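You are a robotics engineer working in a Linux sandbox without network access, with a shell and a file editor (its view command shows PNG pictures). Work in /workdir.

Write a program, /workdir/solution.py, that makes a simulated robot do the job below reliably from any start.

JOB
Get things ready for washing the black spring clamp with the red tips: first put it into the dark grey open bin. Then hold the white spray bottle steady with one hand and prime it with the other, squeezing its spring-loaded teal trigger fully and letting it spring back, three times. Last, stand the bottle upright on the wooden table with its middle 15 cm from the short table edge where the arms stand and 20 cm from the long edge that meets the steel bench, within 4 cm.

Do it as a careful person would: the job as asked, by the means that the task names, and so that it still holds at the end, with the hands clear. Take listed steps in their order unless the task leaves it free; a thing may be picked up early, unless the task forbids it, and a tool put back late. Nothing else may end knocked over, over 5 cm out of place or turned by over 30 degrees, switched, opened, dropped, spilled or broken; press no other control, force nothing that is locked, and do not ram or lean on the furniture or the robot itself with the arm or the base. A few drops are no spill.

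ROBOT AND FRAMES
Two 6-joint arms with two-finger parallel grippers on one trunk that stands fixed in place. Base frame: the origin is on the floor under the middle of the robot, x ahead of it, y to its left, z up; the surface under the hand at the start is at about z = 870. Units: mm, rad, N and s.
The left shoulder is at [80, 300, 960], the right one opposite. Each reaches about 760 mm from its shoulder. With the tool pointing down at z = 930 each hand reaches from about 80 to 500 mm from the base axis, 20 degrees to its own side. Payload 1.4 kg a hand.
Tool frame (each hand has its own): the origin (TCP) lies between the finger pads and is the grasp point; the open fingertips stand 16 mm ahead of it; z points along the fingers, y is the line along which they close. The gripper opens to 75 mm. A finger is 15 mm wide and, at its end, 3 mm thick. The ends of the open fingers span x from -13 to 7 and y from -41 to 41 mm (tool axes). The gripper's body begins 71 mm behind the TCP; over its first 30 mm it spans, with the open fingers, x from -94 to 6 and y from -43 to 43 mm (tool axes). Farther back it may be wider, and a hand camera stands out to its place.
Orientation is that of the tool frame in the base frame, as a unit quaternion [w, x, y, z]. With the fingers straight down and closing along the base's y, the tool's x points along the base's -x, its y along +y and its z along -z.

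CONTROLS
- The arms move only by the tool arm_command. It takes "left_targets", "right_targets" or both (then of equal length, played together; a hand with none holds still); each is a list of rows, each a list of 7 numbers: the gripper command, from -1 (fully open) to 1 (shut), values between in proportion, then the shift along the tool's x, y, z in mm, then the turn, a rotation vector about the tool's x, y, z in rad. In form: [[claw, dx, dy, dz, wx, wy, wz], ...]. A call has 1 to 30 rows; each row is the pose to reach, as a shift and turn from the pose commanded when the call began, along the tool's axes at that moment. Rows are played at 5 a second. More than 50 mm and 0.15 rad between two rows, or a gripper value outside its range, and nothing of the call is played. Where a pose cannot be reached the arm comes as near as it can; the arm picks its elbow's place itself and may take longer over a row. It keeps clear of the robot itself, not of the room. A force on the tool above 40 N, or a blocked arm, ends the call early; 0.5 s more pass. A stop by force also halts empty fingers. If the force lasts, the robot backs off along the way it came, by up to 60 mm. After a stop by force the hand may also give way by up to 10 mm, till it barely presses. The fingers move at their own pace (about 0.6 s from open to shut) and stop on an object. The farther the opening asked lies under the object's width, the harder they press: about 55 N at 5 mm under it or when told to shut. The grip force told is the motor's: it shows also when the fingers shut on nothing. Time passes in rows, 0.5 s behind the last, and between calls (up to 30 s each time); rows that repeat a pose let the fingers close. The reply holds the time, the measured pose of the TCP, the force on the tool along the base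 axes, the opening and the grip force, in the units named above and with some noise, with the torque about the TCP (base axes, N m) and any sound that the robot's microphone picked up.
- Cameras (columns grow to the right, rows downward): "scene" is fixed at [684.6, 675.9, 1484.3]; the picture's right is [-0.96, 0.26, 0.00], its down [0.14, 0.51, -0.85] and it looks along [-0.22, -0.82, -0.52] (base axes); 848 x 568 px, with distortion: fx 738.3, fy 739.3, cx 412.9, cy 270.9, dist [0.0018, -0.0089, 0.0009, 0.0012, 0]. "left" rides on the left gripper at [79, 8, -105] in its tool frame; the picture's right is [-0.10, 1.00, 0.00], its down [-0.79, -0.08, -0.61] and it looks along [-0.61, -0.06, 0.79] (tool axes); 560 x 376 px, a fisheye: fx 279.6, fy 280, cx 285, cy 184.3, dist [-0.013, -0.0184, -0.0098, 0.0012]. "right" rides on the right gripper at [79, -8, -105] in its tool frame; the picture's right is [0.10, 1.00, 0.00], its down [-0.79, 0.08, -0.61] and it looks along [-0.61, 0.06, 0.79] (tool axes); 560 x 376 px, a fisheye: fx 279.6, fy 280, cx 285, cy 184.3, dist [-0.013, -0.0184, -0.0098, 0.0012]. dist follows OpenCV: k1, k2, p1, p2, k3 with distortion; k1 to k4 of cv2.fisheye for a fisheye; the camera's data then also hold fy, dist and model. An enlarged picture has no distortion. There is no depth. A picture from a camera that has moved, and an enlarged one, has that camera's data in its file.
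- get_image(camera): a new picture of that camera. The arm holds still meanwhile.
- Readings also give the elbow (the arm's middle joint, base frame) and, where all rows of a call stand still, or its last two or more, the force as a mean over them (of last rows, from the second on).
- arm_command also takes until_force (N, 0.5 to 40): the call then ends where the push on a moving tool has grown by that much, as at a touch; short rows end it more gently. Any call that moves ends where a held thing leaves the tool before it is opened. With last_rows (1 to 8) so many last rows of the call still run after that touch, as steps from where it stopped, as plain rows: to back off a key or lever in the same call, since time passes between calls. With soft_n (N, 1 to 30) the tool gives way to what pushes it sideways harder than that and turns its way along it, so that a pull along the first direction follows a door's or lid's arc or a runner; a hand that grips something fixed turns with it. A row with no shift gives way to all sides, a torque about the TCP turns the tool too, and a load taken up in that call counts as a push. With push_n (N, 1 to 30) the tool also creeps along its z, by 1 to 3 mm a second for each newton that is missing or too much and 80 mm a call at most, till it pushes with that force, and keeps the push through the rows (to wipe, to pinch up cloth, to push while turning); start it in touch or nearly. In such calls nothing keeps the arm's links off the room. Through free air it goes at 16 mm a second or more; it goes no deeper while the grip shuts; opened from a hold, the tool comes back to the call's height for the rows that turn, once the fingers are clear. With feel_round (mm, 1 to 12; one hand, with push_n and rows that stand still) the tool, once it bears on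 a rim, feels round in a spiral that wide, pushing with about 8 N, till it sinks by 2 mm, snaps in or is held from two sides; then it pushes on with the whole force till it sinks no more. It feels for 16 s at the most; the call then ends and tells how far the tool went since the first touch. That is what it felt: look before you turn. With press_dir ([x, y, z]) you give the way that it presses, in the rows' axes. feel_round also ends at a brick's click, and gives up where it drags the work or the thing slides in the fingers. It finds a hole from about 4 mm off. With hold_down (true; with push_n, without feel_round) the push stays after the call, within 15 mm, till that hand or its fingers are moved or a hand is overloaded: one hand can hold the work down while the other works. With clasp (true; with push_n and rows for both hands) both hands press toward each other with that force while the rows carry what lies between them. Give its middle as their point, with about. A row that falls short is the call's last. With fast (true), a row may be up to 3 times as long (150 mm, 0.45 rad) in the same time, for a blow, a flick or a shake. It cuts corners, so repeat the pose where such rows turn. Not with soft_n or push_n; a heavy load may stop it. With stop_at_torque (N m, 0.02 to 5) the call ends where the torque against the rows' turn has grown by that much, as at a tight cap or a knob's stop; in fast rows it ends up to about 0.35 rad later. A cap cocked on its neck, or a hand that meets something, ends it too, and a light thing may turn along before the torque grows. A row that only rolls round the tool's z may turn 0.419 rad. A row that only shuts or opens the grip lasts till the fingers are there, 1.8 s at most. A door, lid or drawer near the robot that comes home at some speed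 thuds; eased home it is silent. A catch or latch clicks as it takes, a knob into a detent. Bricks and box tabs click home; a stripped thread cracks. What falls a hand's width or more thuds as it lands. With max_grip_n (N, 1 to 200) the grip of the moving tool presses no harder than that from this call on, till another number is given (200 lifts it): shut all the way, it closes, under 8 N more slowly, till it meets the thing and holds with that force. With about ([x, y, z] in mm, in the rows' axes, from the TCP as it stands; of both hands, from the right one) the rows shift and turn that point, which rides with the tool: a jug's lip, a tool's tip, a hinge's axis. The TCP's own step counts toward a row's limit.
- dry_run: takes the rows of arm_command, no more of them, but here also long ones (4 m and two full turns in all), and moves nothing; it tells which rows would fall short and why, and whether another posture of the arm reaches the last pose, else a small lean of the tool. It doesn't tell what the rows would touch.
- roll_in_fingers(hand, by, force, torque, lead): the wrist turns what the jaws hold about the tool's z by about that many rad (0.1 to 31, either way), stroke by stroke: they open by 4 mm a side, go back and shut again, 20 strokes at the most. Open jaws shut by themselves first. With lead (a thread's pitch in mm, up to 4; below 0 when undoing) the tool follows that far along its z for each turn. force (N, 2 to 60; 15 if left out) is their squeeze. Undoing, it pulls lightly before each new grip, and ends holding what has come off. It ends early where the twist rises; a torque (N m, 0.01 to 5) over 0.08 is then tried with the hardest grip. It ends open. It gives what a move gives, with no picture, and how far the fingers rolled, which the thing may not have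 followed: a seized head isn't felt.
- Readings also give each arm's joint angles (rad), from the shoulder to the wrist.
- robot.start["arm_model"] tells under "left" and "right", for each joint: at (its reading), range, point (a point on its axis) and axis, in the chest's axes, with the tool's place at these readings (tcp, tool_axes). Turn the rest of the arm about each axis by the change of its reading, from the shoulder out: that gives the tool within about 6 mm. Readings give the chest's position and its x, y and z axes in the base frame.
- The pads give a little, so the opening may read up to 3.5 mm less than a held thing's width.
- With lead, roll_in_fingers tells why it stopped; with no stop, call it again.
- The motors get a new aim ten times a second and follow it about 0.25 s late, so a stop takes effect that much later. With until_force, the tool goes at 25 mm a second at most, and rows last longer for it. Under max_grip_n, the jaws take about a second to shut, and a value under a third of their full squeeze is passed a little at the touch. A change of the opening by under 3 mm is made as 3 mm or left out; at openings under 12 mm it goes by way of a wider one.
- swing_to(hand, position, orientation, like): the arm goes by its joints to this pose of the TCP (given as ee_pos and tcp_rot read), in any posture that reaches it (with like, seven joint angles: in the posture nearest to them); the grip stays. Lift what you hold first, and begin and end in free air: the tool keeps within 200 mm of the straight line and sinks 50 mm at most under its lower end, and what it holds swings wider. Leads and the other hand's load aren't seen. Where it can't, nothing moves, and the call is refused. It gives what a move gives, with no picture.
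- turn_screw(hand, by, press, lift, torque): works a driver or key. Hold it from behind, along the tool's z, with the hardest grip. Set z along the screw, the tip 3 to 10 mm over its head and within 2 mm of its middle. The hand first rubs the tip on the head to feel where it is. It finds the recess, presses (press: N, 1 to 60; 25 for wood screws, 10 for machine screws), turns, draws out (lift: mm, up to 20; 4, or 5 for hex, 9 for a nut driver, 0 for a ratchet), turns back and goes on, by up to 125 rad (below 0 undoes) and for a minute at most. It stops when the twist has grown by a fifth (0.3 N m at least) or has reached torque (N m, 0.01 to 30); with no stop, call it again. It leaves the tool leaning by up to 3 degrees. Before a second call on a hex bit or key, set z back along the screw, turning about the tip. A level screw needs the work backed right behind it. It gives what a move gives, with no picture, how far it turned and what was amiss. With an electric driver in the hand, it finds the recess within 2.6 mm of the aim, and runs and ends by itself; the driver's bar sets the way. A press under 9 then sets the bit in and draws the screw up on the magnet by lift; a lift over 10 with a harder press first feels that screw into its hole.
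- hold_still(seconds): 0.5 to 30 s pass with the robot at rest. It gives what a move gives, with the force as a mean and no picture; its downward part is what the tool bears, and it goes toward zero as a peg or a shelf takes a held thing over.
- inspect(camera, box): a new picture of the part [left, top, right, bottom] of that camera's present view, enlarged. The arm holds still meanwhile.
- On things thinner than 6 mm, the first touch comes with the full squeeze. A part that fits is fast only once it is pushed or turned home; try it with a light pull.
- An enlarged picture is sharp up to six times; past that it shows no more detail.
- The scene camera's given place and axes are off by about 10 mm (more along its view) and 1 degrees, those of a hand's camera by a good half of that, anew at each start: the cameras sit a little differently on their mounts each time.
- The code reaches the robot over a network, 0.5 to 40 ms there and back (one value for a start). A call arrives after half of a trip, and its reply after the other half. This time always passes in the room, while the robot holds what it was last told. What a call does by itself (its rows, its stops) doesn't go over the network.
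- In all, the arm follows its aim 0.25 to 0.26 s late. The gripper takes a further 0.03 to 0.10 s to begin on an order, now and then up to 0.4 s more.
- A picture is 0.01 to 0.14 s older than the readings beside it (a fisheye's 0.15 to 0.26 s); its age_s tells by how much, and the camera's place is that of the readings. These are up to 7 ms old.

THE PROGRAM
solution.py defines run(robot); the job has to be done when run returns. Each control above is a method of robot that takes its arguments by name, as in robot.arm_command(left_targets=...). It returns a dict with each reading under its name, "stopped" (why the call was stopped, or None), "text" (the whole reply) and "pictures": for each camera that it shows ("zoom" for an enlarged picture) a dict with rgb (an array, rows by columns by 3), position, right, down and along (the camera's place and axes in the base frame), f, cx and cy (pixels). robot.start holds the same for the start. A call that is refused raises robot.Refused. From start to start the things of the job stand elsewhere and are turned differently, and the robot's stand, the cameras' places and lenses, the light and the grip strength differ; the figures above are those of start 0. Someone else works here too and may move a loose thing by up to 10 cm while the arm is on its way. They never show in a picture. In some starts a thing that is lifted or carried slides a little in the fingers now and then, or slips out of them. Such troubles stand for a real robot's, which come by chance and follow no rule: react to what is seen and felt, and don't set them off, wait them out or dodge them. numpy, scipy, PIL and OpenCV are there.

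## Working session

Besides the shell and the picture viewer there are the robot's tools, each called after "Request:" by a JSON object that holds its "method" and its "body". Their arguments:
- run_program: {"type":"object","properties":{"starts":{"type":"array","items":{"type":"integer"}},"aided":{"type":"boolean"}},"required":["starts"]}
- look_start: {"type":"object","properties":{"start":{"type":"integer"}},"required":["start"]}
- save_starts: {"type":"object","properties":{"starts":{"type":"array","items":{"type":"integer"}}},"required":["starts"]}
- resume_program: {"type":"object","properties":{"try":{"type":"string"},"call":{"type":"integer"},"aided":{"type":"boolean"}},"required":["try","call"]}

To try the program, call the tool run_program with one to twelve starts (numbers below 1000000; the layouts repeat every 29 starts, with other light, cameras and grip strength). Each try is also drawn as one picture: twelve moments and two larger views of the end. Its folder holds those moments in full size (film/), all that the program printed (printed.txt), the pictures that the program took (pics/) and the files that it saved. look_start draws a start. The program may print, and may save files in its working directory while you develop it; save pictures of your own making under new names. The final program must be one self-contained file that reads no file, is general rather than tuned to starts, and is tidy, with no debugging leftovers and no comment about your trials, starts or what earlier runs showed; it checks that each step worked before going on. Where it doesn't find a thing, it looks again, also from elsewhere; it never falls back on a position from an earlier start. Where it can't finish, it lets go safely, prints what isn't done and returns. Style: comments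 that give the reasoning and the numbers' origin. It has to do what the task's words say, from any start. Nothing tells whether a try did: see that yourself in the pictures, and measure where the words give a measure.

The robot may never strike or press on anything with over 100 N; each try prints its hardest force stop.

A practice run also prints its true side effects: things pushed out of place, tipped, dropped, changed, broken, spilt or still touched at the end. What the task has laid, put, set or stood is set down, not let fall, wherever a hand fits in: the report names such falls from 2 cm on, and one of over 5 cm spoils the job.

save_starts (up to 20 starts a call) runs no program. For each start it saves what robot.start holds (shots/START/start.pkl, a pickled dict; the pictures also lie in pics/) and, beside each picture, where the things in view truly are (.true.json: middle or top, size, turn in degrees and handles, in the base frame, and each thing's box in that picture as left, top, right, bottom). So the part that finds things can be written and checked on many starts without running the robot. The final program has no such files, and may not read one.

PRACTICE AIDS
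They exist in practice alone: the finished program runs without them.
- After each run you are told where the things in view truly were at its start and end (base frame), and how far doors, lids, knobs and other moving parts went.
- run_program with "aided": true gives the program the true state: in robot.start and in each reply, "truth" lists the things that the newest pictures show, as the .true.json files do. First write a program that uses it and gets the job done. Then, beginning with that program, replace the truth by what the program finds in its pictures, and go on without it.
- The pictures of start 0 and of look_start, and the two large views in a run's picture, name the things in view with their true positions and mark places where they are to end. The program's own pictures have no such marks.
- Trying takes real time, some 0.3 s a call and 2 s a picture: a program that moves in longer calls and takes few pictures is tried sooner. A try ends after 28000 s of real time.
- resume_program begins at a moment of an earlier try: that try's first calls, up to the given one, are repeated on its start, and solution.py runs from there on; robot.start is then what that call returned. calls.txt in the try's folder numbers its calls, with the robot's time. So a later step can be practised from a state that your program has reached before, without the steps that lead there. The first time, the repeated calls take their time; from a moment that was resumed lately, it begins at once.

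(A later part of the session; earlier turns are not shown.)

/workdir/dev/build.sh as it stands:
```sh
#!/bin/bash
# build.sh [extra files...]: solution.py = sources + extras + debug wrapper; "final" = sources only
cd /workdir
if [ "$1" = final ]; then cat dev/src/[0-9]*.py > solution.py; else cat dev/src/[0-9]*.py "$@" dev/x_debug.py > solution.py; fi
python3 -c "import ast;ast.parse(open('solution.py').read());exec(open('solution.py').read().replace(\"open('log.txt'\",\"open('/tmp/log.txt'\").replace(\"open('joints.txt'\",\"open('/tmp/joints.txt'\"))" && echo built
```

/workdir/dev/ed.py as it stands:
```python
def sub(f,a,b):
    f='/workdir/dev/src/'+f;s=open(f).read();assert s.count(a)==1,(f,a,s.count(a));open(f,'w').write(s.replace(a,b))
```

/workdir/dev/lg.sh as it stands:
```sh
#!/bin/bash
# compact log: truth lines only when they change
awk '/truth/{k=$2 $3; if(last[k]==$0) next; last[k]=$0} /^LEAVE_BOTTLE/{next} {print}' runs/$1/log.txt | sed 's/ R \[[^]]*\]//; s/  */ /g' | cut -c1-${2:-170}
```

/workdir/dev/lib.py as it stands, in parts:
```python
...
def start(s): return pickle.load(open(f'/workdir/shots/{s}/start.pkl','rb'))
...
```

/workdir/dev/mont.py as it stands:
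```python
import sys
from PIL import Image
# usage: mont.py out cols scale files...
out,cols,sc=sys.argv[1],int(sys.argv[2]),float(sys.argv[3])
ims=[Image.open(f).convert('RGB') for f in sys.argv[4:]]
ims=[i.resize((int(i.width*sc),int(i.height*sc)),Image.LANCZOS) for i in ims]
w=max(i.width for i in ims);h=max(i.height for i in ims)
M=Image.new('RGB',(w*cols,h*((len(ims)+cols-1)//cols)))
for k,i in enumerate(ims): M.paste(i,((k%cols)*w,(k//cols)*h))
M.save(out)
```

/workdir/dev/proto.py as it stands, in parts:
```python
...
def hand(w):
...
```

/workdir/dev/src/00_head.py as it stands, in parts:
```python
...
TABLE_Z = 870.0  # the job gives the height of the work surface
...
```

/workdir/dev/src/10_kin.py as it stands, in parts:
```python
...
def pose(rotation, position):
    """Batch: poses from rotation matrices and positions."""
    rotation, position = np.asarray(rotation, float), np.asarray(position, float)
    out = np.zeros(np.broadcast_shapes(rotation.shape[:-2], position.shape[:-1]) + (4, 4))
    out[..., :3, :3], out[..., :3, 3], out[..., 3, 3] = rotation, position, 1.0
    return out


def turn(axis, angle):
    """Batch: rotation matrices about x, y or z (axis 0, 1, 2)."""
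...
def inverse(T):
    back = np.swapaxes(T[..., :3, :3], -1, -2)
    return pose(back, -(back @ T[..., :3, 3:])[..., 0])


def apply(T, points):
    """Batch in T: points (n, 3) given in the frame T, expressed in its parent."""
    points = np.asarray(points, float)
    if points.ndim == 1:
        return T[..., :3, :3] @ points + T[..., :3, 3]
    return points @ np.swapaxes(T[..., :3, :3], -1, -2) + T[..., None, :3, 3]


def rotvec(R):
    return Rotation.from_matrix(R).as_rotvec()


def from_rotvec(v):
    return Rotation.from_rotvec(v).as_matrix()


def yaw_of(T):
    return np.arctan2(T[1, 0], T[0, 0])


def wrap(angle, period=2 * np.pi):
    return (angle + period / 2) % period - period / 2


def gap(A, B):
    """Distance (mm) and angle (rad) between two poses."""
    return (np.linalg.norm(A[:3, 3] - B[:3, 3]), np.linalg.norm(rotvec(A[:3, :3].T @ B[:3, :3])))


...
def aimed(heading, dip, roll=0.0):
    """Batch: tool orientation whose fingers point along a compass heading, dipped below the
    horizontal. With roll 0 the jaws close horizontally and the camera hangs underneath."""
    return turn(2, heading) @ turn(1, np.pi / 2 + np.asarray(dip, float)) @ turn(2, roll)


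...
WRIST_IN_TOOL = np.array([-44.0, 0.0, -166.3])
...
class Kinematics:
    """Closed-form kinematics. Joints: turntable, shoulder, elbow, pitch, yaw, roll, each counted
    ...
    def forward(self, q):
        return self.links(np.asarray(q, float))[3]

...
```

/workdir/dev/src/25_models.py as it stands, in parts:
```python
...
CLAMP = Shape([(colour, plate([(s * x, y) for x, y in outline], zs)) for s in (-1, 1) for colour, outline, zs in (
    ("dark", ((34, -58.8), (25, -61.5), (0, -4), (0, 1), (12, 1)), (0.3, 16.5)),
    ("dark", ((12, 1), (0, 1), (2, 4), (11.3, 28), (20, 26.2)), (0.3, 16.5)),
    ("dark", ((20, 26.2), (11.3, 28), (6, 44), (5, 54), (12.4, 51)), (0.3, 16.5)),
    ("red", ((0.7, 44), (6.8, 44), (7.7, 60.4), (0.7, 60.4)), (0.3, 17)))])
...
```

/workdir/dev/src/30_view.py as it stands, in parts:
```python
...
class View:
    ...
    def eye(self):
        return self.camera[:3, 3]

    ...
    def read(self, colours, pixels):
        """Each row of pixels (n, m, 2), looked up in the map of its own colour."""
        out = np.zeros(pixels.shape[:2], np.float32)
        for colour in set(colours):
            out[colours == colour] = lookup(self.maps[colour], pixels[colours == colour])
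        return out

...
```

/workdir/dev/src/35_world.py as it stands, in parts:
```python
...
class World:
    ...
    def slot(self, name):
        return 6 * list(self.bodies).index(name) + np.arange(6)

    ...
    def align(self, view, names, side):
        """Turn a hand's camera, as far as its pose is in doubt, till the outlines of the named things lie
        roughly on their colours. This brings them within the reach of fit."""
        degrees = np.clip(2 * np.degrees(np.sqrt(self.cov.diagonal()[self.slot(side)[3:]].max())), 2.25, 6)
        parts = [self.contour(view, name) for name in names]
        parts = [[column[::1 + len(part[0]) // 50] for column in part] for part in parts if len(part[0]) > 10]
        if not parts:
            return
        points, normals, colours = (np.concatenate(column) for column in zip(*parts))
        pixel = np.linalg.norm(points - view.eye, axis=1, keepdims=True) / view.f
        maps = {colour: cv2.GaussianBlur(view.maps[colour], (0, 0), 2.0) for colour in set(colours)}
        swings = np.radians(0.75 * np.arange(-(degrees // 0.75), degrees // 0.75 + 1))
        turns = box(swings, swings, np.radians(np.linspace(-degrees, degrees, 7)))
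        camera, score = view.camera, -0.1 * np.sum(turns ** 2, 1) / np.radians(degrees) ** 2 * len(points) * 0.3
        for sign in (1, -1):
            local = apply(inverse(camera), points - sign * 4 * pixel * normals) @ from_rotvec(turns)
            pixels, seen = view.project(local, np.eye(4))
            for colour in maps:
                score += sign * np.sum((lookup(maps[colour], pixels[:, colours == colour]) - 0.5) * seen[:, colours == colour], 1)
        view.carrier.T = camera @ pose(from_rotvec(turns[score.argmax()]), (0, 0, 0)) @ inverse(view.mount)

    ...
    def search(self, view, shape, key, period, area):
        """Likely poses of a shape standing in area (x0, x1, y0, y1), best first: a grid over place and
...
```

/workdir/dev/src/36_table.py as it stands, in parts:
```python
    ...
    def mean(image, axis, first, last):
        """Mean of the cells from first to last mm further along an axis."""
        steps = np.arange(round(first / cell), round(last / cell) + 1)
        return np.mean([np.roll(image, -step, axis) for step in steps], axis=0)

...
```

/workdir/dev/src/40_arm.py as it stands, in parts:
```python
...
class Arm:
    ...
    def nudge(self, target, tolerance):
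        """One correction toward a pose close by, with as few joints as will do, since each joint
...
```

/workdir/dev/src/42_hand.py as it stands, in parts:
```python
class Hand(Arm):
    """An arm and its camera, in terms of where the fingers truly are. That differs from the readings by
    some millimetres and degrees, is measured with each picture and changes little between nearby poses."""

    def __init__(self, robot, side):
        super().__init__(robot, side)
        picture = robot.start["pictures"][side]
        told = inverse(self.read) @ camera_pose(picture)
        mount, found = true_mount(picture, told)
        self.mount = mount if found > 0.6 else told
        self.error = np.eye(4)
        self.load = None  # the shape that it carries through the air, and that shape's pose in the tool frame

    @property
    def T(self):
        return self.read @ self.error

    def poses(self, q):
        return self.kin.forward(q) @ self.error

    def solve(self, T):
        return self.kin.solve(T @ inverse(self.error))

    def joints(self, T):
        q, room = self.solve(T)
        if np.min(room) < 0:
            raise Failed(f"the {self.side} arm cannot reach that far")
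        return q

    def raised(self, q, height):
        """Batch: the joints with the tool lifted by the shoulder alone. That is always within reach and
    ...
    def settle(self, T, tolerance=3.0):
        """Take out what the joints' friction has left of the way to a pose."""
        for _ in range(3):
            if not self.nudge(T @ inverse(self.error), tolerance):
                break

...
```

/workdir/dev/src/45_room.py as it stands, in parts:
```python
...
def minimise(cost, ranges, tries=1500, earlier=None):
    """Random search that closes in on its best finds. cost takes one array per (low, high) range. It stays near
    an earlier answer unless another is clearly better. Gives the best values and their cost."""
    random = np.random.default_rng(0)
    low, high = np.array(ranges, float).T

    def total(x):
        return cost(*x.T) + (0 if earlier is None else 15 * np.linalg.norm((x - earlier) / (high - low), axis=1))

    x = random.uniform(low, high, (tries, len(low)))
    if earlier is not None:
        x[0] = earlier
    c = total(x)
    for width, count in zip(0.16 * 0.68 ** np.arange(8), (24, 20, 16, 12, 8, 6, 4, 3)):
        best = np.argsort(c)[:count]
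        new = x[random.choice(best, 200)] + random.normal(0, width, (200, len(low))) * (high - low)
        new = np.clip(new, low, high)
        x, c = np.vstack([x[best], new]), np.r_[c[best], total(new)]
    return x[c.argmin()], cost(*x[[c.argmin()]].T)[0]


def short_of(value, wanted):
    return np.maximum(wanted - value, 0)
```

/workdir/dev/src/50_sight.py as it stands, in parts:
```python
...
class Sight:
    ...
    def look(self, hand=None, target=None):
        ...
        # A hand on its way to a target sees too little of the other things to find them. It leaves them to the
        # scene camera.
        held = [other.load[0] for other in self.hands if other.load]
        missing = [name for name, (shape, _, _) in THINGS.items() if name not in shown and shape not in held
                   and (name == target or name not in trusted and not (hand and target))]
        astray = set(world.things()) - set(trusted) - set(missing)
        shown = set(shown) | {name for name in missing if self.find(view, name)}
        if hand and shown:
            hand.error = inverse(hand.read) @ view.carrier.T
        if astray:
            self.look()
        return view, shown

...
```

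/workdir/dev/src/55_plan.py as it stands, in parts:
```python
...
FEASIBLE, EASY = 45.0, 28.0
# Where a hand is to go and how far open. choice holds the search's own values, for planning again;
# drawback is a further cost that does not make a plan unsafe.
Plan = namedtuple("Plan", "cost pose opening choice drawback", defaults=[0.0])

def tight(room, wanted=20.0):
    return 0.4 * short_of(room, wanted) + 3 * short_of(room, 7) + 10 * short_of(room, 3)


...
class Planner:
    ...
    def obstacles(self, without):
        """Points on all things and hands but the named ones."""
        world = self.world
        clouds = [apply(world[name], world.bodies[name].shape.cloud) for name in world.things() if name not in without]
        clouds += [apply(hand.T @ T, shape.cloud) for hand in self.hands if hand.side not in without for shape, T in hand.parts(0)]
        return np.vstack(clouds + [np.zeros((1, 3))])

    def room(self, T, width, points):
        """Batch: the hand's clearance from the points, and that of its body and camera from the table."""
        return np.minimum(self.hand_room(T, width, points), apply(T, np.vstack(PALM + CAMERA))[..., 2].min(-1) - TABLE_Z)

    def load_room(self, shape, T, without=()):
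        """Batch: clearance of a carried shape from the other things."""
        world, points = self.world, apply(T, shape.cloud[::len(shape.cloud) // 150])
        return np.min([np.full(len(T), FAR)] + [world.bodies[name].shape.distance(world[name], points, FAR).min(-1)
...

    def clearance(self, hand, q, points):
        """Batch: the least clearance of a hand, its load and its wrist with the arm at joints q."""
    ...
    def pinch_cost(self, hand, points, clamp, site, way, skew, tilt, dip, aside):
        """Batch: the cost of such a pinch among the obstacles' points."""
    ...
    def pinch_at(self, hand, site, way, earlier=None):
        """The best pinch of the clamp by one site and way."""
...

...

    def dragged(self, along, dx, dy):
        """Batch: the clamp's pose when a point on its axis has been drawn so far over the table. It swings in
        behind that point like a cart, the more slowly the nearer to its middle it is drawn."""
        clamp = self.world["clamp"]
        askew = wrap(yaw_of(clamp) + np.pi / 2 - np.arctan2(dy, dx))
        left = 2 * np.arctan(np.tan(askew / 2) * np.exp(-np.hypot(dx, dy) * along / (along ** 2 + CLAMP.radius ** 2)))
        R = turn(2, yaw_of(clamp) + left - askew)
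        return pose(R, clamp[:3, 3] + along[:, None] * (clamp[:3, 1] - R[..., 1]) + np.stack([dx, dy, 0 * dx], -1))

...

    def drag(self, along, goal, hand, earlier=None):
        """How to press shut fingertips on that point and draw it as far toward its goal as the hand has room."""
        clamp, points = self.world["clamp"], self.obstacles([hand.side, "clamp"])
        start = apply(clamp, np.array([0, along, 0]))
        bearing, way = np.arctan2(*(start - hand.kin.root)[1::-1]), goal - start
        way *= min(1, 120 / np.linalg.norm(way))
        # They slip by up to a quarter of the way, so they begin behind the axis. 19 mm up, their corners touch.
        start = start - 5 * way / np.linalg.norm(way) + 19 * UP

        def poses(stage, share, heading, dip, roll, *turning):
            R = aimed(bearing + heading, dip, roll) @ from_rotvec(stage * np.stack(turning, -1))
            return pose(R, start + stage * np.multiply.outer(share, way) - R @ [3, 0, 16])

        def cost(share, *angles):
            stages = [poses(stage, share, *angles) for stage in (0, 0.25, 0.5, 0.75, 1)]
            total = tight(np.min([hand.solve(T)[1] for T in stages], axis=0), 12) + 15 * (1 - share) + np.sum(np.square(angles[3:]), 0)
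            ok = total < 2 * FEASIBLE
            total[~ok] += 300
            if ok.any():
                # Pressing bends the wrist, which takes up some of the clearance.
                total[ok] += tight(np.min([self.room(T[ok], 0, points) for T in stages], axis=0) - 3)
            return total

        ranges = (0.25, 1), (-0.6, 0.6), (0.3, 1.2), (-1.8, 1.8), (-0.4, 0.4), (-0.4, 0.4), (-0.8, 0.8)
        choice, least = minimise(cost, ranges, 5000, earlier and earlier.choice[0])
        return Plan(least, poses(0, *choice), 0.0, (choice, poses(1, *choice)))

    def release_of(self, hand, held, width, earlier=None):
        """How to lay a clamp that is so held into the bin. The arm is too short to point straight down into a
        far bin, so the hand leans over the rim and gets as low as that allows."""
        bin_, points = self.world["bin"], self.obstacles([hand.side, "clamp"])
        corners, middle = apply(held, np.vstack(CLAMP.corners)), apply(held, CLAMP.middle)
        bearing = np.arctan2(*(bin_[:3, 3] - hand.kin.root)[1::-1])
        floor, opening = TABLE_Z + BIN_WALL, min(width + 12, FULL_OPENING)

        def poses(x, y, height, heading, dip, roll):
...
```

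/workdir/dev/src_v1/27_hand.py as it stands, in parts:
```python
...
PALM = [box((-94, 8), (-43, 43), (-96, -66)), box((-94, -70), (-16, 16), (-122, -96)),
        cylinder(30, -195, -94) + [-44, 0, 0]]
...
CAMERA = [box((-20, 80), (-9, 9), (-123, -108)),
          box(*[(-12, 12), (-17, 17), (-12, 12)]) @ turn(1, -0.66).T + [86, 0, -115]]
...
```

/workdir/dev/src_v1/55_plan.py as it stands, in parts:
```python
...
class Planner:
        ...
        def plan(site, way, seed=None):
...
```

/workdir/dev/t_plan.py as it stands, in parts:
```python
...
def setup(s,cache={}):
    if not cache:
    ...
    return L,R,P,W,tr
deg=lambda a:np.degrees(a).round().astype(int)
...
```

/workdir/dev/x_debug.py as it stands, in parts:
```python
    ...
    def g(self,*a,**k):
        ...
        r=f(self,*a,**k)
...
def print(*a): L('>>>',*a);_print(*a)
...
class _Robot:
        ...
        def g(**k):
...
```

```bash
cd /workdir && python3 dev/mont.py /tmp/m.jpg 2 1 runs/032_start1/ov18.jpg runs/032_start1/ov20.jpg runs/032_start1/ov29.jpg runs/032_start1/ov30.jpg; dev/lg.sh 032_start1 150 | grep -E "look .* left" | head -12
```

```text
 look 3 left None bo 73/188 bi 98/298 tu 87/151 bl 99/135 cl 86/151 bl 98/90 err [-3. -1.7 -4.6] [-0.4 2.9 1.7] 
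 look 4 left clamp bo 78/140 bi 66/400 tu 91/230 bl? 92/13 cl 92/193 bl 100/137 err [ -1. -5. -11.1] [-0.6 3.6 1.2] [693 154 870|80 -0 -0]
 look 5 left clamp bo 59/111 bi 99/145 tu 84/202 bl? 100/16 cl 97/173 bl 89/133 err [ 1.4 -1.9 -13.3] [-0.7 3.7 1.4] [693 154 870|80 -0 -0]
 look 8 left bin bo 73/107 bi 97/259 bl 96/55 err [ 1. -0.4 -9.3] [1.1 4.7 1.4] [625 13 870|89 -0 0]
 look 10 left bin bo 57/78 bi 97/243 err [ -0.3 0.7 -12.7] [0.4 4.6 1.9] [624 12 870|89 -0 0]
 look 12 left bin bo 87/412 bi 96/298 err [ 2.6 0.7 -16.2] [1. 4. 1.7] [624 13 870|89 -0 -0]
 look 18 left bottle bo? 2/179 err [ -7.8 -14.4 0.5] [-0.9 1.9 -3.9] [530 -169 870|-170 0 -0]
 look 20 left bottle bo? 4/165 err [ -7.6 -14.5 0.4] [-0.9 1.9 -3.9] [531 -170 870|-169 0 0]
 look 29 left bottle bo 76/202 err [ 4.9 -14.4 -10.6] [1.2 4.3 2.5] [533 -174 870|-171 0 -0]
 look 30 left bottle bo 69/175 err [ 6.1 -15.1 -12.7] [2.1 4.3 4.1] [534 -176 870|-169 0 -0]
```

View /tmp/m.jpg

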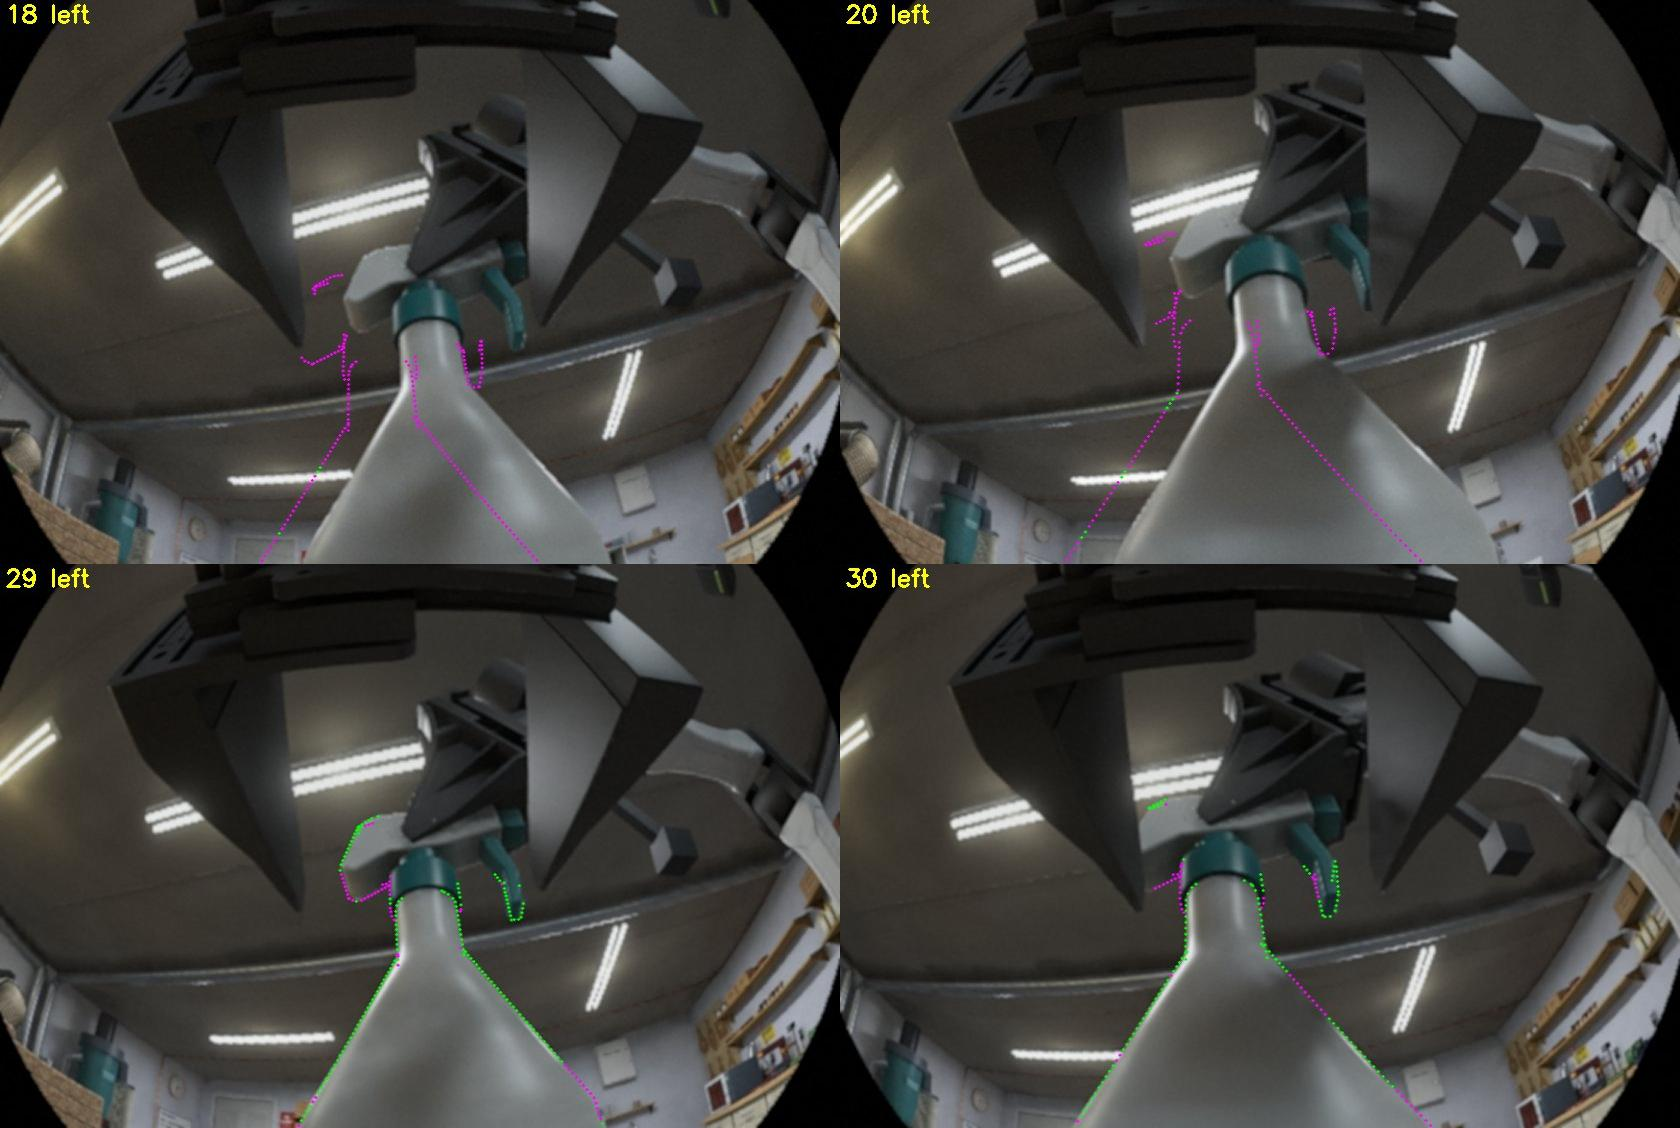

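```bash
cd /workdir && cat > dev/t_err.py <<'EOF'
exec(open('/workdir/dev/lib.py').read())
import re,glob
st=start(0);K={s:Kinematics(st,s) for s in('left','right')}
num=lambda s:[float(v) for v in re.findall(r'-?\d+\.?\d*',s)]
res={}
for f in sorted(glob.glob('runs/03[2-9]_*/log.txt')+glob.glob('runs/02[23]_*/log.txt')):
    last={};prev={}
    for l in open(f):
        m=re.match(r'\s+([lr]) #\d+ (move|hop) \d+ \[([^\]]*)\]',l)
        if m:
            v=num(m[3]);last[m[1]]=pose(Rotation.from_euler('ZYX',v[3:],degrees=True).as_matrix(),v[:3])
        m=re.match(r' look \d+ (left|right) (\S+) (.*) err \[([^\]]*)\] \[([^\]]*)\]',l)
        if m and m[1][0] in last and re.search(r'\b(bo|bi|cl|bl|tu) \d',m[3]):
            k=K[m[1]];read=last[m[1][0]];T=pose(from_rotvec(np.radians(num(m[5])))@read[:3,:3],read[:3,3]+num(m[4]))
            if m[1] in prev:
                r0,T0=prev[m[1]];d,a=gap(r0,read)
                if d+200*a>150:
                    out={'tool':read@inverse(r0)@T0}
                    q0,q1=k.solve(r0)[0],k.solve(read)[0]
                    Z0,Z1=turn(2,q0[0]),turn(2,q1[0])
                    e=(apply(T0,WRIST_IN_TOOL)-apply(r0,WRIST_IN_TOOL))@Z0;r=rotvec(T0[:3,:3]@r0[:3,:3].T)@Z0
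                    R=from_rotvec(Z1@r)@read[:3,:3];out['wrist']=pose(R,apply(read,WRIST_IN_TOOL)+Z1@e-R@WRIST_IN_TOOL)
                    def J(q):
                        F=k.forward(q+1e-4*np.eye(7,6));return np.c_[F[:6,:3,3]-F[6,:3,3],100*rotvec(F[:6,:3,:3]@F[6,:3,:3].T)].T/1e-4
                    y=np.r_[T0[:3,3]-r0[:3,3],100*rotvec(T0[:3,:3]@r0[:3,:3].T)]
                    for lam in(60,150):
                        dq=np.linalg.solve(J(q0).T@J(q0)+lam**2*np.eye(6)*np.array([1,1,1,.3,.3,.3]),J(q0).T@y);rest=y-J(q0)@dq;y1=J(q1)@dq+rest
                        out['joint%d'%lam]=pose(from_rotvec(y1[3:]/100)@read[:3,:3],read[:3,3]+y1[:3])
                    out['none']=read
                    for n,P in out.items(): g=gap(P,T);res.setdefault(n,[]).append((g[0],np.degrees(g[1])))
            prev[m[1]]=read,T
for n,v in res.items(): v=np.array(v);print(n,len(v),'rms',np.sqrt((v**2).mean(0)).round(1),'p90',np.percentile(v,90,axis=0).round(1),'max',v.max(0).round(1))
EOF
export OMP_NUM_THREADS=1; python3 dev/t_err.py
```

```text
tool 39 rms [10.7  3.1] p90 [16.4  5.7] max [24.5  7.2]
wrist 39 rms [8.2 1.7] p90 [12.4  2.5] max [16.5  3.2]
joint60 39 rms [8.9 1.6] p90 [13.4  2.6] max [17.9  3.2]
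joint150 39 rms [9.1 1.7] p90 [13.5  2.6] max [18.5  3.3]
none 39 rms [15.6  3.3] p90 [20.8  5. ] max [27.5  5.4]
```

```bash
cd /workdir && export OMP_NUM_THREADS=1 && cat > /tmp/e.py <<'EOF'
exec(open('/workdir/dev/ed.py').read())
sub('42_hand.py','''    some millimetres and degrees, is measured with each picture and changes little between nearby poses."""''','''    some millimetres and degrees, which are measured with each picture. Most of it comes from the arm's big
    joints, so it is kept as a shift of the wrist and a turn about it, in the turntable's axes."""''')
sub('42_hand.py','self.error = np.eye(4)','self.error = np.zeros(6)')
sub('42_hand.py','''    @property
    def T(self):
        return self.read @ self.error

    def poses(self, q):
        return self.kin.forward(q) @ self.error

    def solve(self, T):
        return self.kin.solve(T @ inverse(self.error))
''','''    def seen_at(self, T):
        """Take note of the tool's true pose."""
        error = apply(T, WRIST_IN_TOOL) - apply(self.read, WRIST_IN_TOOL), rotvec(T[:3, :3] @ self.read[:3, :3].T)
        self.error = np.ravel(error @ turn(2, self.q[0]))

    def corrected(self, T, sign=1):
        """Batch: true tool poses from read ones, or with sign -1 the other way."""
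        wrist = apply(T, WRIST_IN_TOOL)
        axes = turn(2, np.arctan2(wrist[..., 1] - self.kin.root[1], wrist[..., 0] - self.kin.root[0]))
        R = axes @ from_rotvec(sign * self.error[3:]) @ np.swapaxes(axes, -1, -2) @ T[..., :3, :3]
        return pose(R, wrist + axes @ (sign * self.error[:3]) - R @ WRIST_IN_TOOL)

    @property
    def T(self):
        return self.corrected(self.read)

    def poses(self, q):
        return self.corrected(self.kin.forward(q))

    def solve(self, T):
        return self.kin.solve(self.corrected(T, -1))
''')
sub('42_hand.py','self.nudge(T @ inverse(self.error), tolerance)','self.nudge(self.corrected(T, -1), tolerance)')
sub('50_sight.py','hand.error = inverse(hand.read) @ view.carrier.T','hand.seen_at(view.carrier.T)')
sub('35_world.py','''        degrees = np.clip(2 * np.degrees(np.sqrt(self.cov.diagonal()[self.slot(side)[3:]].max())), 2.25, 6)
        parts =''','''        parts =''')
sub('35_world.py','''        pixel = np.linalg.norm(points - view.eye, axis=1, keepdims=True) / view.f
        maps = {colour: cv2.GaussianBlur''','''        pixel = np.linalg.norm(points - view.eye, axis=1, keepdims=True) / view.f
        # A shift of the camera looks much like a turn, the more so the nearer the things are.
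        place, angle = self.cov.diagonal()[self.slot(side)].reshape(2, 3).max(1)
        degrees = np.clip(2 * np.degrees(np.sqrt(angle + place / np.median(pixel * view.f) ** 2)), 2.25, 8)
        maps = {colour: cv2.GaussianBlur''')
sub('35_world.py','np.radians(np.linspace(-degrees, degrees, 7)))','np.radians(np.linspace(-0.7, 0.7, 7) * degrees))')
EOF
python3 /tmp/e.py && grep -n "\.error" dev/src/*.py dev/*.py | head
cat > /tmp/l.py <<'EOF'
exec(open('/workdir/dev/t_plan.py').read().split("if __name__")[0])
fm=lambda T:(*T[:2,3].round().astype(int).tolist(),int(np.degrees(yaw_of(T))))
for s in range(29):
    L,R,P,W,tr=setup(s);p=min((P.pinch_at(L,a,w) for a in range(4) for w in(-1,1)),key=lambda p:p.cost)
    print(s,'%3.0f'%p.cost,p.choice[:2],*[n[:2]+str(fm(W[n])) for n in('clamp','block1','tub','bin')],'corner',fm(tr['table'])[:2],flush=True)
EOF
dev/build.sh; cat dev/lib.py | head -20; python3 /tmp/l.py
```

```text
dev/src/42_hand.py:14:        self.error = np.zeros(6)
dev/src/42_hand.py:20:        self.error = np.ravel(error @ turn(2, self.q[0]))
dev/src/42_hand.py:26:        R = axes @ from_rotvec(sign * self.error[3:]) @ np.swapaxes(axes, -1, -2) @ T[..., :3, :3]
dev/src/42_hand.py:27:        return pose(R, wrist + axes @ (sign * self.error[:3]) - R @ WRIST_IN_TOOL)
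built
import sys,glob,time;sys.path.insert(0,'/workdir/dev')
from u import *
for _f in sorted(glob.glob('/workdir/dev/src/[0-9]*.py')): exec(compile(open(_f).read(),_f,'exec'))
def start(s): return pickle.load(open(f'/workdir/shots/{s}/start.pkl','rb'))
def truth(s):
    T={}
    for k in (s%29,s%29+29):
      for c in ['left','right','scene']:
        try: L=json.load(open(f'/workdir/shots/{k}/pics/000_{c}.true.json'))['things']
        except FileNotFoundError: continue
        for x in L: T[(x['name'],tuple(x['centre']))]=x
    out={}
    for t in T.values():
        c=t['centre'];y=np.radians(t.get('yaw',0))
        if t['name']=='spring clamp': out['clamp']=on_table(c[0],c[1],y)
        if t['name']=='parts bin': out['bin']=on_table(c[0],c[1],y)
        if t['name']=='parts tub' and c[0]<1000: out['tub']=on_table(c[0],c[1],y)
        if t['name']=='spray bottle': out['bottle']=on_table(c[0]+1.5,c[1],y+np.pi)
        if t['name']=='work table': out['table']=on_table(c[0]-1550,c[1]-540,0)
        if t['name']=='hold-down block' and c[0]<1000: out['block1' if t['yaw']<90 else 'block2']=on_table(c[0],c[1],y)
0   9 (3, -1) cl(675, 61, 20) bl(560, 145, 10) tu(795, 120, 3) bi(515, -19, 97) corner (450, -450)
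1   4 (1, -1) cl(691, 160, 80) bl(560, 165, 10) tu(795, 140, 3) bi(625, 18, -92) corner (450, -400)
2   8 (2, -1) cl(739, 220, 80) bl(608, 225, 10) tu(843, 200, 3) bi(655, 3, 5) corner (450, -400)
3   4 (1, -1) cl(691, 270, 80) bl(560, 275, 10) tu(795, 250, 3) bi(563, 101, -136) corner (450, -400)
4   9 (2, -1) cl(741, 270, 80) bl(610, 275, 10) tu(845, 250, 3) bi(674, 130, 3) corner (450, -350)
5  42 (1, 1) cl(697, 165, 166) bl(560, 200, 10) tu(795, 175, 3) bi(609, -32, 153) corner (450, -450)
6   9 (3, -1) cl(749, 220, 80) bl(618, 225, 10) tu(853, 200, 3) bi(705, 44, 99) corner (450, -400)
7   9 (3, -1) cl(747, 220, 80) bl(616, 225, 10) tu(851, 200, 3) bi(699, 10, -2) corner (450, -400)
8   6 (2, -1) cl(720, 220, 80) bl(589, 225, 10) tu(824, 200, 3) bi(533, 10, -82) corner (450, -400)
9   9 (3, -1) cl(741, 264, 80) bl(610, 269, 10) tu(845, 244, 3) bi(575, 37, -129) corner (500, -400)
10  18 (3, -1) cl(684, 140, 7) bl(569, 236, 10) tu(795, 206, 3) bi(525, 12, 92) corner (450, -350)
11  18 (3, -1) cl(764, 270, 80) bl(633, 275, 10) tu(868, 250, 3) bi(677, 106, 35) corner (450, -350)
12   4 (1, -1) cl(691, 178, 80) bl(560, 183, 10) tu(795, 158, 3) bi(522, 24, -101) corner (450, -400)
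13   4 (1, -1) cl(691, 257, 80) bl(560, 262, 10) tu(795, 237, 3) bi(610, 14, 86) corner (450, -400)
14 839 (0, -1) cl(806, 223, -3) bl(660, 288, 10) tu(895, 263, 3) bi(613, 85, -170) corner (550, -300)
15   4 (1, -1) cl(691, 208, 80) bl(560, 213, 10) tu(795, 188, 3) bi(687, 12, 140) corner (450, -450)
16   4 (1, -1) cl(691, 131, 80) bl(560, 136, 10) tu(795, 111, 3) bi(632, -7, 2) corner (450, -450)
17   4 (1, -1) cl(691, 268, 80) bl(560, 273, 10) tu(795, 248, 3) bi(571, 108, 176) corner (450, -400)
18   4 (1, -1) cl(691, 267, 80) bl(560, 272, 10) tu(795, 247, 3) bi(649, 40, 160) corner (450, -400)
19  10 (3, -1) cl(751, 220, 80) bl(620, 225, 10) tu(855, 200, 3) bi(697, 69, -9) corner (450, -400)
20  10 (3, -1) cl(741, 130, 80) bl(610, 135, 10) tu(845, 110, 3) bi(599, -39, 4) corner (500, -450)
21   9 (3, -1) cl(739, 170, 80) bl(608, 175, 10) tu(843, 150, 3) bi(674, 30, 97) corner (450, -450)
22   4 (1, -1) cl(691, 206, 80) bl(560, 211, 10) tu(795, 186, 3) bi(674, 2, 36) corner (450, -450)
23   9 (2, -1) cl(737, 170, 80) bl(606, 175, 10) tu(841, 150, 3) bi(602, -12, -58) corner (450, -450)
24  39 (1, 1) cl(692, 261, 170) bl(560, 320, 10) tu(795, 295, 3) bi(536, 154, 16) corner (450, -350)
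25   4 (1, -1) cl(691, 274, 80) bl(560, 279, 10) tu(795, 254, 3) bi(723, 48, 52) corner (450, -400)
26   0 (1, 1) cl(694, 340, -126) bl(645, 225, 10) tu(880, 200, 3) bi(691, 73, 52) corner (450, -400)
27   4 (1, -1) cl(691, 264, 80) bl(560, 269, 10) tu(795, 244, 3) bi(531, 28, 99) corner (450, -400)
28   7 (2, -1) cl(725, 170, 80) bl(594, 175, 10) tu(829, 150, 3) bi(572, 26, -172) corner (450, -450)
```

```bash
cd /workdir && export OMP_NUM_THREADS=1 && python3 - <<'EOF'
f='/workdir/dev/src/55_plan.py';s=open(f).read()
a=s.index('    def dragged(');b=s.index('    def drag(self')
s=s[:a]+'''    def dragged(self, along, askew, length):
        """Batch: the clamp's pose when a point on its axis has been drawn so far over the table, at an angle to
        that axis. It swings in behind the point like a cart, the more slowly the nearer that is to its middle."""
        left = 2 * np.arctan(np.tan(askew / 2) * np.exp(-length * along / (along ** 2 + CLAMP.radius ** 2)))
        R = turn(2, askew - left)
        return self.world["clamp"] @ pose(R, along[:, None] * ([0, 1, 0] - R[..., 1]) + length[:, None] * turn(2, askew)[..., 1])

    def drag_goal(self, hand):
        """Where to press on a clamp that cannot be pinched as it lies, and the place to draw that point to."""
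        points = self.obstacles([hand.side, "clamp"])

        def cost(site, way, along, askew, length, skew, dip):
            total = self.pinch_cost(hand, points, self.dragged(along, askew, length), site, way, skew, 0 * dip, dip, 0 * dip)
            total += 0.08 * length
            ok = total < 3 * FEASIBLE
            total[~ok] += 100
            if ok.any():  # to brush a neighbour does no harm, to shove it does
                stages = [self.dragged(along[ok], askew[ok], share * length[ok]) for share in np.linspace(0.2, 1, 5)]
                total[ok] += 2 * np.sum([short_of(self.load_room(CLAMP, T, ["clamp"]), 4) for T in stages], axis=0)
            return total

        # Drawn backward by more than 2.2 rad, a cart swings out to one side or the other by chance.
        ranges = (0, 42), (-2.2, 2.2), (25, 150), (-0.35, 0.35), (0.62, 1.0)
        (along, askew, length, *_), _ = min((minimise(partial(cost, *grasp), ranges, 8000) for grasp in ((3, -1), (1, -1), (1, 1))),
                                            key=lambda found: found[1])
        return along, apply(self.world["clamp"], [0, along, 0] + length * turn(2, askew)[:, 1])

'''+s[b:]
open(f,'w').write(s)
EOF
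cat > dev/t_drag.py <<'EOF'
exec(open('/workdir/dev/t_plan.py').read().split("if __name__")[0])
fm=lambda T:(*T[:2,3].round().astype(int).tolist(),int(np.degrees(yaw_of(T))))
def sim(L,P,W,gain=.85):
    for i in range(6):
        t=time.time();p=min((P.pinch_at(L,s,w) for s in range(4) for w in(-1,1)),key=lambda p:p.cost)
        print('  ',fm(W['clamp']),'pinch %.0f'%p.cost,p.choice[:2],deg(p.choice[2][:3]),'room %.0f'%P.load_room(CLAMP,W['clamp'][None],['clamp'])[0],'%.0fs'%(time.time()-t),flush=True)
        if p.cost<EASY: return
        t=time.time();along,goal=P.drag_goal(L);d=P.drag(along,goal,L);way=(apply(d.choice[1],np.array([3,0,16.]))-apply(d.pose,np.array([3,0,16.])))
        askew=wrap(np.arctan2(way[1],way[0])-yaw_of(W['clamp'])-np.pi/2)
        print('     drag along %.0f askew %.0f goal'%(along,np.degrees(askew)),goal[:2].round(),'cost %.0f share %.2f'%(d.cost,d.choice[0][0]),deg(d.choice[0][1:]),way[:2].round(),'%.0fs'%(time.time()-t))
        if d.cost>FEASIBLE: return
        W.bodies['clamp'].T=P.dragged(np.array([along]),np.array([askew]),gain*np.linalg.norm(way,keepdims=True))[0]
if __name__=='__main__':
  for s in map(int,sys.argv[1:]):
    L,R,P,W,tr=setup(s);print(s);sim(L,P,W)
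EOF
python3 dev/t_drag.py 5 24 14
```

```text
5
   (697, 165, 166) pinch 42 (1, 1) [46  8 38] room 14 2s
     drag along 42 askew -126 goal [633. 189.] cost 2 share 0.98 [ 10  44 -30  -3  15  16] [-53.  63.] 4s
   (668, 211, 142) pinch 8 (1, -1) [-21   2  43] room 17 1s
24
   (692, 261, 170) pinch 39 (1, 1) [46  8 39] room 24 3s
     drag along 42 askew -126 goal [620. 286.] cost 2 share 0.93 [-19  50 -83 -23 -12   4] [-60.  62.] 6s
   (658, 307, 144) pinch 20 (1, -1) [-34   2  53] room 15 2s
14
   (806, 223, -3) pinch 839 (0, -1) [46  8 29] room 34 0s
     drag along 36 askew 108 goal [701. 230.] cost 45 share 0.25 [  5  24  91  10  -3 -18] [-27.  -7.] 2s
   (788, 217, 4) pinch 409 (3, -1) [46  8 29] room 40 0s
     drag along 42 askew 39 goal [680. 367.] cost 108 share 0.54 [  3  30 -30 -20   2  33] [-45.  46.] 2s
```

```bash
cd /workdir && export OMP_NUM_THREADS=1 && cat > /tmp/a.py <<'EOF'
exec(open('/workdir/dev/t_drag.py').read().split("if __name__ ==")[0].split("if __name__=='__main__':\n  for s in map(int,sys.argv[1:])")[0])
L,R,P,W,tr=setup(14)
pts=P.obstacles(['left','clamp'])
for along in(-50,-25,0,15,30,42,52):
  for way in((-35,0),(-90,-10)):
    st=apply(W['clamp'],np.array([0,along,0.]));d=P.drag(along,st+[*way,0],L)
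    Ts=np.array([d.pose,d.choice[1]])
    print(along,way,'cost %.0f share %.2f'%(d.cost,d.choice[0][0]),deg(d.choice[0][1:]),'reach',L.solve(Ts)[1].round(),'hand',P.hand_room(Ts,0,pts).round(),'table',(apply(Ts,np.vstack(PALM+CAMERA))[...,2].min(-1)-TABLE_Z).round())
EOF
python3 /tmp/a.py
```

```text
-50 (-35, 0) cost 206 share 1.00 [  7  18 -73 -10  -4   2] reach [20. 37.] hand [-8. -8.] table [ 4. 17.]
-50 (-90, -10) cost 206 share 1.00 [  4  18 -60  -2  12   2] reach [15. 76.] hand [-8. -8.] table [-1. 18.]
-25 (-35, 0) cost 69 share 0.60 [ 26  27 -96  -6  -3   5] reach [9. 8.] hand [4. 3.] table [10. 28.]
-25 (-90, -10) cost 130 share 0.71 [-30  17  63  16  -2  -4] reach [12. 23.] hand [ 2. -2.] table [ 1. 21.]
0 (-35, 0) cost 33 share 0.82 [-20  24  58   8   4  -5] reach [5. 4.] hand [6. 6.] table [11. 24.]
0 (-90, -10) cost 127 share 0.91 [-24  21  63  15   7 -13] reach [12. 32.] hand [-2.  6.] table [10. 34.]
15 (-35, 0) cost 30 share 0.26 [-8 25 74  3  0 -5] reach [10.  8.] hand [9. 6.] table [15. 21.]
15 (-90, -10) cost 69 share 1.00 [-13  27  67  21  -1 -25] reach [2. 5.] hand [6. 8.] table [20. 38.]
30 (-35, 0) cost 26 share 0.60 [-4 24 74  4  6 -1] reach [10. 11.] hand [6. 6.] table [14. 23.]
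30 (-90, -10) cost 49 share 0.93 [ -3  26  80  18   6 -38] reach [7. 8.] hand [ 4. 10.] table [17. 43.]
42 (-35, 0) cost 24 share 0.63 [ 7 23 90  7  0 -9] reach [6. 7.] hand [8. 8.] table [12. 23.]
42 (-90, -10) cost 39 share 0.51 [  7  24  89  15  -3 -22] reach [4. 5.] hand [8. 6.] table [13. 37.]
52 (-35, 0) cost 62 share 0.65 [ 5 23 78  4  8 14] reach [ 4. 10.] hand [4. 4.] table [11.  9.]
52 (-90, -10) cost 46 share 0.65 [ 10  22  92  17  -1 -27] reach [3. 7.] hand [6. 6.] table [ 7. 39.]
```

```bash
cd /workdir && export OMP_NUM_THREADS=1 && cp -r dev/src dev/src_v2 && python3 - <<'EOF'
exec(open('/workdir/dev/ed.py').read())
f='/workdir/dev/src/55_plan.py';s=open(f).read()
a=s.index('    def drag_goal(');b=s.index('    def release_of(')
s=s[:a]+'''    def drag_by(self, hand, along, askew, length, earlier=None):
        """How to press shut fingertips on that point and draw it as far along that way as the hand has room."""
        clamp, points = self.world["clamp"], self.obstacles([hand.side, "clamp"])
        ahead = clamp[:3, :3] @ turn(2, askew)[:, 1]
        # They slip by up to a quarter of the way, so they begin behind the axis. 19 mm up, their corners touch.
        start = apply(clamp, [0, along, 19]) - 5 * ahead
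        bearing = np.arctan2(*(start - hand.kin.root)[1::-1])

        def poses(stage, drawn, heading, dip, roll, *bends):
            R = aimed(bearing + heading, dip, roll) @ from_rotvec((stage * drawn * np.array(bends)).T)
            return pose(R, start + np.multiply.outer(stage * drawn, ahead) - R @ [3, 0, 16])

        def cost(drawn, *angles):
            stages = [poses(stage, drawn, *angles) for stage in (0, 0.25, 0.5, 0.75, 1)]
            total = (tight(np.min([hand.solve(T)[1] for T in stages], axis=0), 12) + 15 * (1 - drawn / length)
                     + 300 * np.linalg.norm(angles[3:], axis=0))
            ok = total < 2 * FEASIBLE
            total[~ok] += 300
            if ok.any():
                # Pressing bends the wrist, which takes up some of the clearance.
                total[ok] += tight(np.min([self.room(T[ok], 0, points) for T in stages], axis=0) - 2)
            return total

        # On the way the hand may turn, by so many rad a millimetre.
        ranges = (min(30, 0.8 * length), length), (-0.6, 0.6), (0.3, 1.2), (-1.8, 1.8), *[(-0.006, 0.006)] * 3
        choice, least = minimise(cost, ranges, 5000, earlier)
        return Plan(least, poses(0, *choice), 0.0, (along, askew, length, choice), end=poses(1, *choice))

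    def drag(self, hand, earlier=None):
        """How to draw a clamp that cannot be pinched as it lies toward a place where it can."""
        if earlier:
            return self.drag_by(hand, *earlier.choice)
        points = self.obstacles([hand.side, "clamp"])

        def cost(site, way, along, askew, length, skew, dip):
            total = self.pinch_cost(hand, points, self.dragged(along, askew, length), site, way, skew, 0 * dip, dip, 0 * dip)
            total += 0.08 * length
            ok = total < 3 * FEASIBLE
            total[~ok] += 100
            if ok.any():  # to brush a neighbour does no harm, to shove it does
                stages = [self.dragged(along[ok], askew[ok], share * length[ok]) for share in np.linspace(0.2, 1, 5)]
                total[ok] += 2 * np.sum([short_of(self.load_room(CLAMP, T, ["clamp"]), 4) for T in stages], axis=0)
            return total

        plans = []
        # Drawn backward by more than 2.1 rad, a cart swings out to one side or the other by chance.
        for askew in (-2.1, -1.4, -0.7, 0, 0.7, 1.4):
            ranges = (0, 42), (askew, askew + 0.7), (25, 150), (-0.35, 0.35), (0.62, 1.0)
            goal, price = min((minimise(partial(cost, *grasp), ranges, 2000) for grasp in ((3, -1), (1, -1), (1, 1))),
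                              key=lambda found: found[1])
            if price < 2 * FEASIBLE:
                plans.append(self.drag_by(hand, *goal[:3])._replace(drawback=price))
        return min(plans, key=lambda plan: plan.cost + plan.drawback + 100 * (plan.cost > FEASIBLE), default=Plan(np.inf))

'''+s[b:]
open(f,'w').write(s)
sub('55_plan.py','''# drawback is a further cost that does not make a plan unsafe.
Plan = namedtuple("Plan", "cost pose opening choice drawback", defaults=[0.0])''','''# drawback is a further cost that does not make a plan unsafe; end is where a drag ends.
Plan = namedtuple("Plan", "cost pose opening choice drawback end", defaults=[None, None, None, 0.0, None])''')
sub('45_room.py','''    for width, count in zip(0.16 * 0.68 ** np.arange(8), (24, 20, 16, 12, 8, 6, 4, 3)):
        best = np.argsort(c)[:count]
        new = x[random.choice(best, 200)] + random.normal(0, width, (200, len(low))) * (high - low)
        new = np.clip(new, low, high)
''','''    for shrink in np.linspace(1, 0, 4 + len(low)):
        best = np.argsort(c)[:int(8 + 32 * shrink)]
        # Steps along the difference of two good finds follow a narrow valley, as random ones do not.
        a, b, d = x[random.choice(best, (3, 200))]
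        noise = random.normal(0, 0.005 + 0.1 * shrink ** 2, a.shape) * (high - low)
        new = np.clip(a + random.uniform(0, 1, (200, 1)) * (b - d) + random.uniform(0, 1, (200, 1)) * noise, low, high)
''')
EOF
cat > dev/t_drag.py <<'EOF'
exec(open('/workdir/dev/t_plan.py').read().split("if __name__")[0])
fm=lambda T:(*T[:2,3].round().astype(int).tolist(),int(np.degrees(yaw_of(T))))
def sim(L,P,W,gain=.85):
    for i in range(6):
        t=time.time();p=min((P.pinch_at(L,s,w) for s in range(4) for w in(-1,1)),key=lambda p:p.cost)
        print('  ',fm(W['clamp']),'pinch %.0f'%p.cost,p.choice[:2],deg(p.choice[2][:3]),'room %.0f'%P.load_room(CLAMP,W['clamp'][None],['clamp'])[0],'%.0fs'%(time.time()-t),flush=True)
        if p.cost<EASY: return
        t=time.time();d=P.drag(L)
        if d.pose is None: print('     none');return
        along,askew,length,ch=d.choice
        print('     drag along %.0f askew %.0f len %.0f drawn %.0f'%(along,np.degrees(askew),length,ch[0]),'cost %.0f+%.0f'%(d.cost,d.drawback),deg(ch[1:4]),deg(ch[4:]*ch[0]),'%.0fs'%(time.time()-t))
        if d.cost>FEASIBLE: return
        W.bodies['clamp'].T=P.dragged(np.array([along]),np.array([askew]),gain*ch[:1])[0]
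if __name__=='__main__':
  for s in map(int,sys.argv[1:]):
    L,R,P,W,tr=setup(s);print(s);sim(L,P,W)
EOF
python3 dev/t_drag.py 5 24 14
```

```text
5
   (697, 165, 166) pinch 42 (1, 1) [46  8 38] room 14 3s
     drag along 42 askew -65 len 71 drawn 71 cost 1+14 [ 14  44 -21] [-2 11 -9] 10s
   (650, 148, 147) pinch 9 (1, -1) [-18  -3  38] room 31 2s
24
   (692, 261, 170) pinch 38 (2, 1) [43  8 38] room 24 3s
     drag along 31 askew -105 len 51 drawn 51 cost 2+36 [-11  50 -72] [-13   2  -1] 11s
   (660, 277, 156) pinch 16 (1, -1) [-19  -7  52] room 34 2s
14
   (806, 223, -3) pinch 839 (0, -1) [46  8 29] room 34 0s
     none
```

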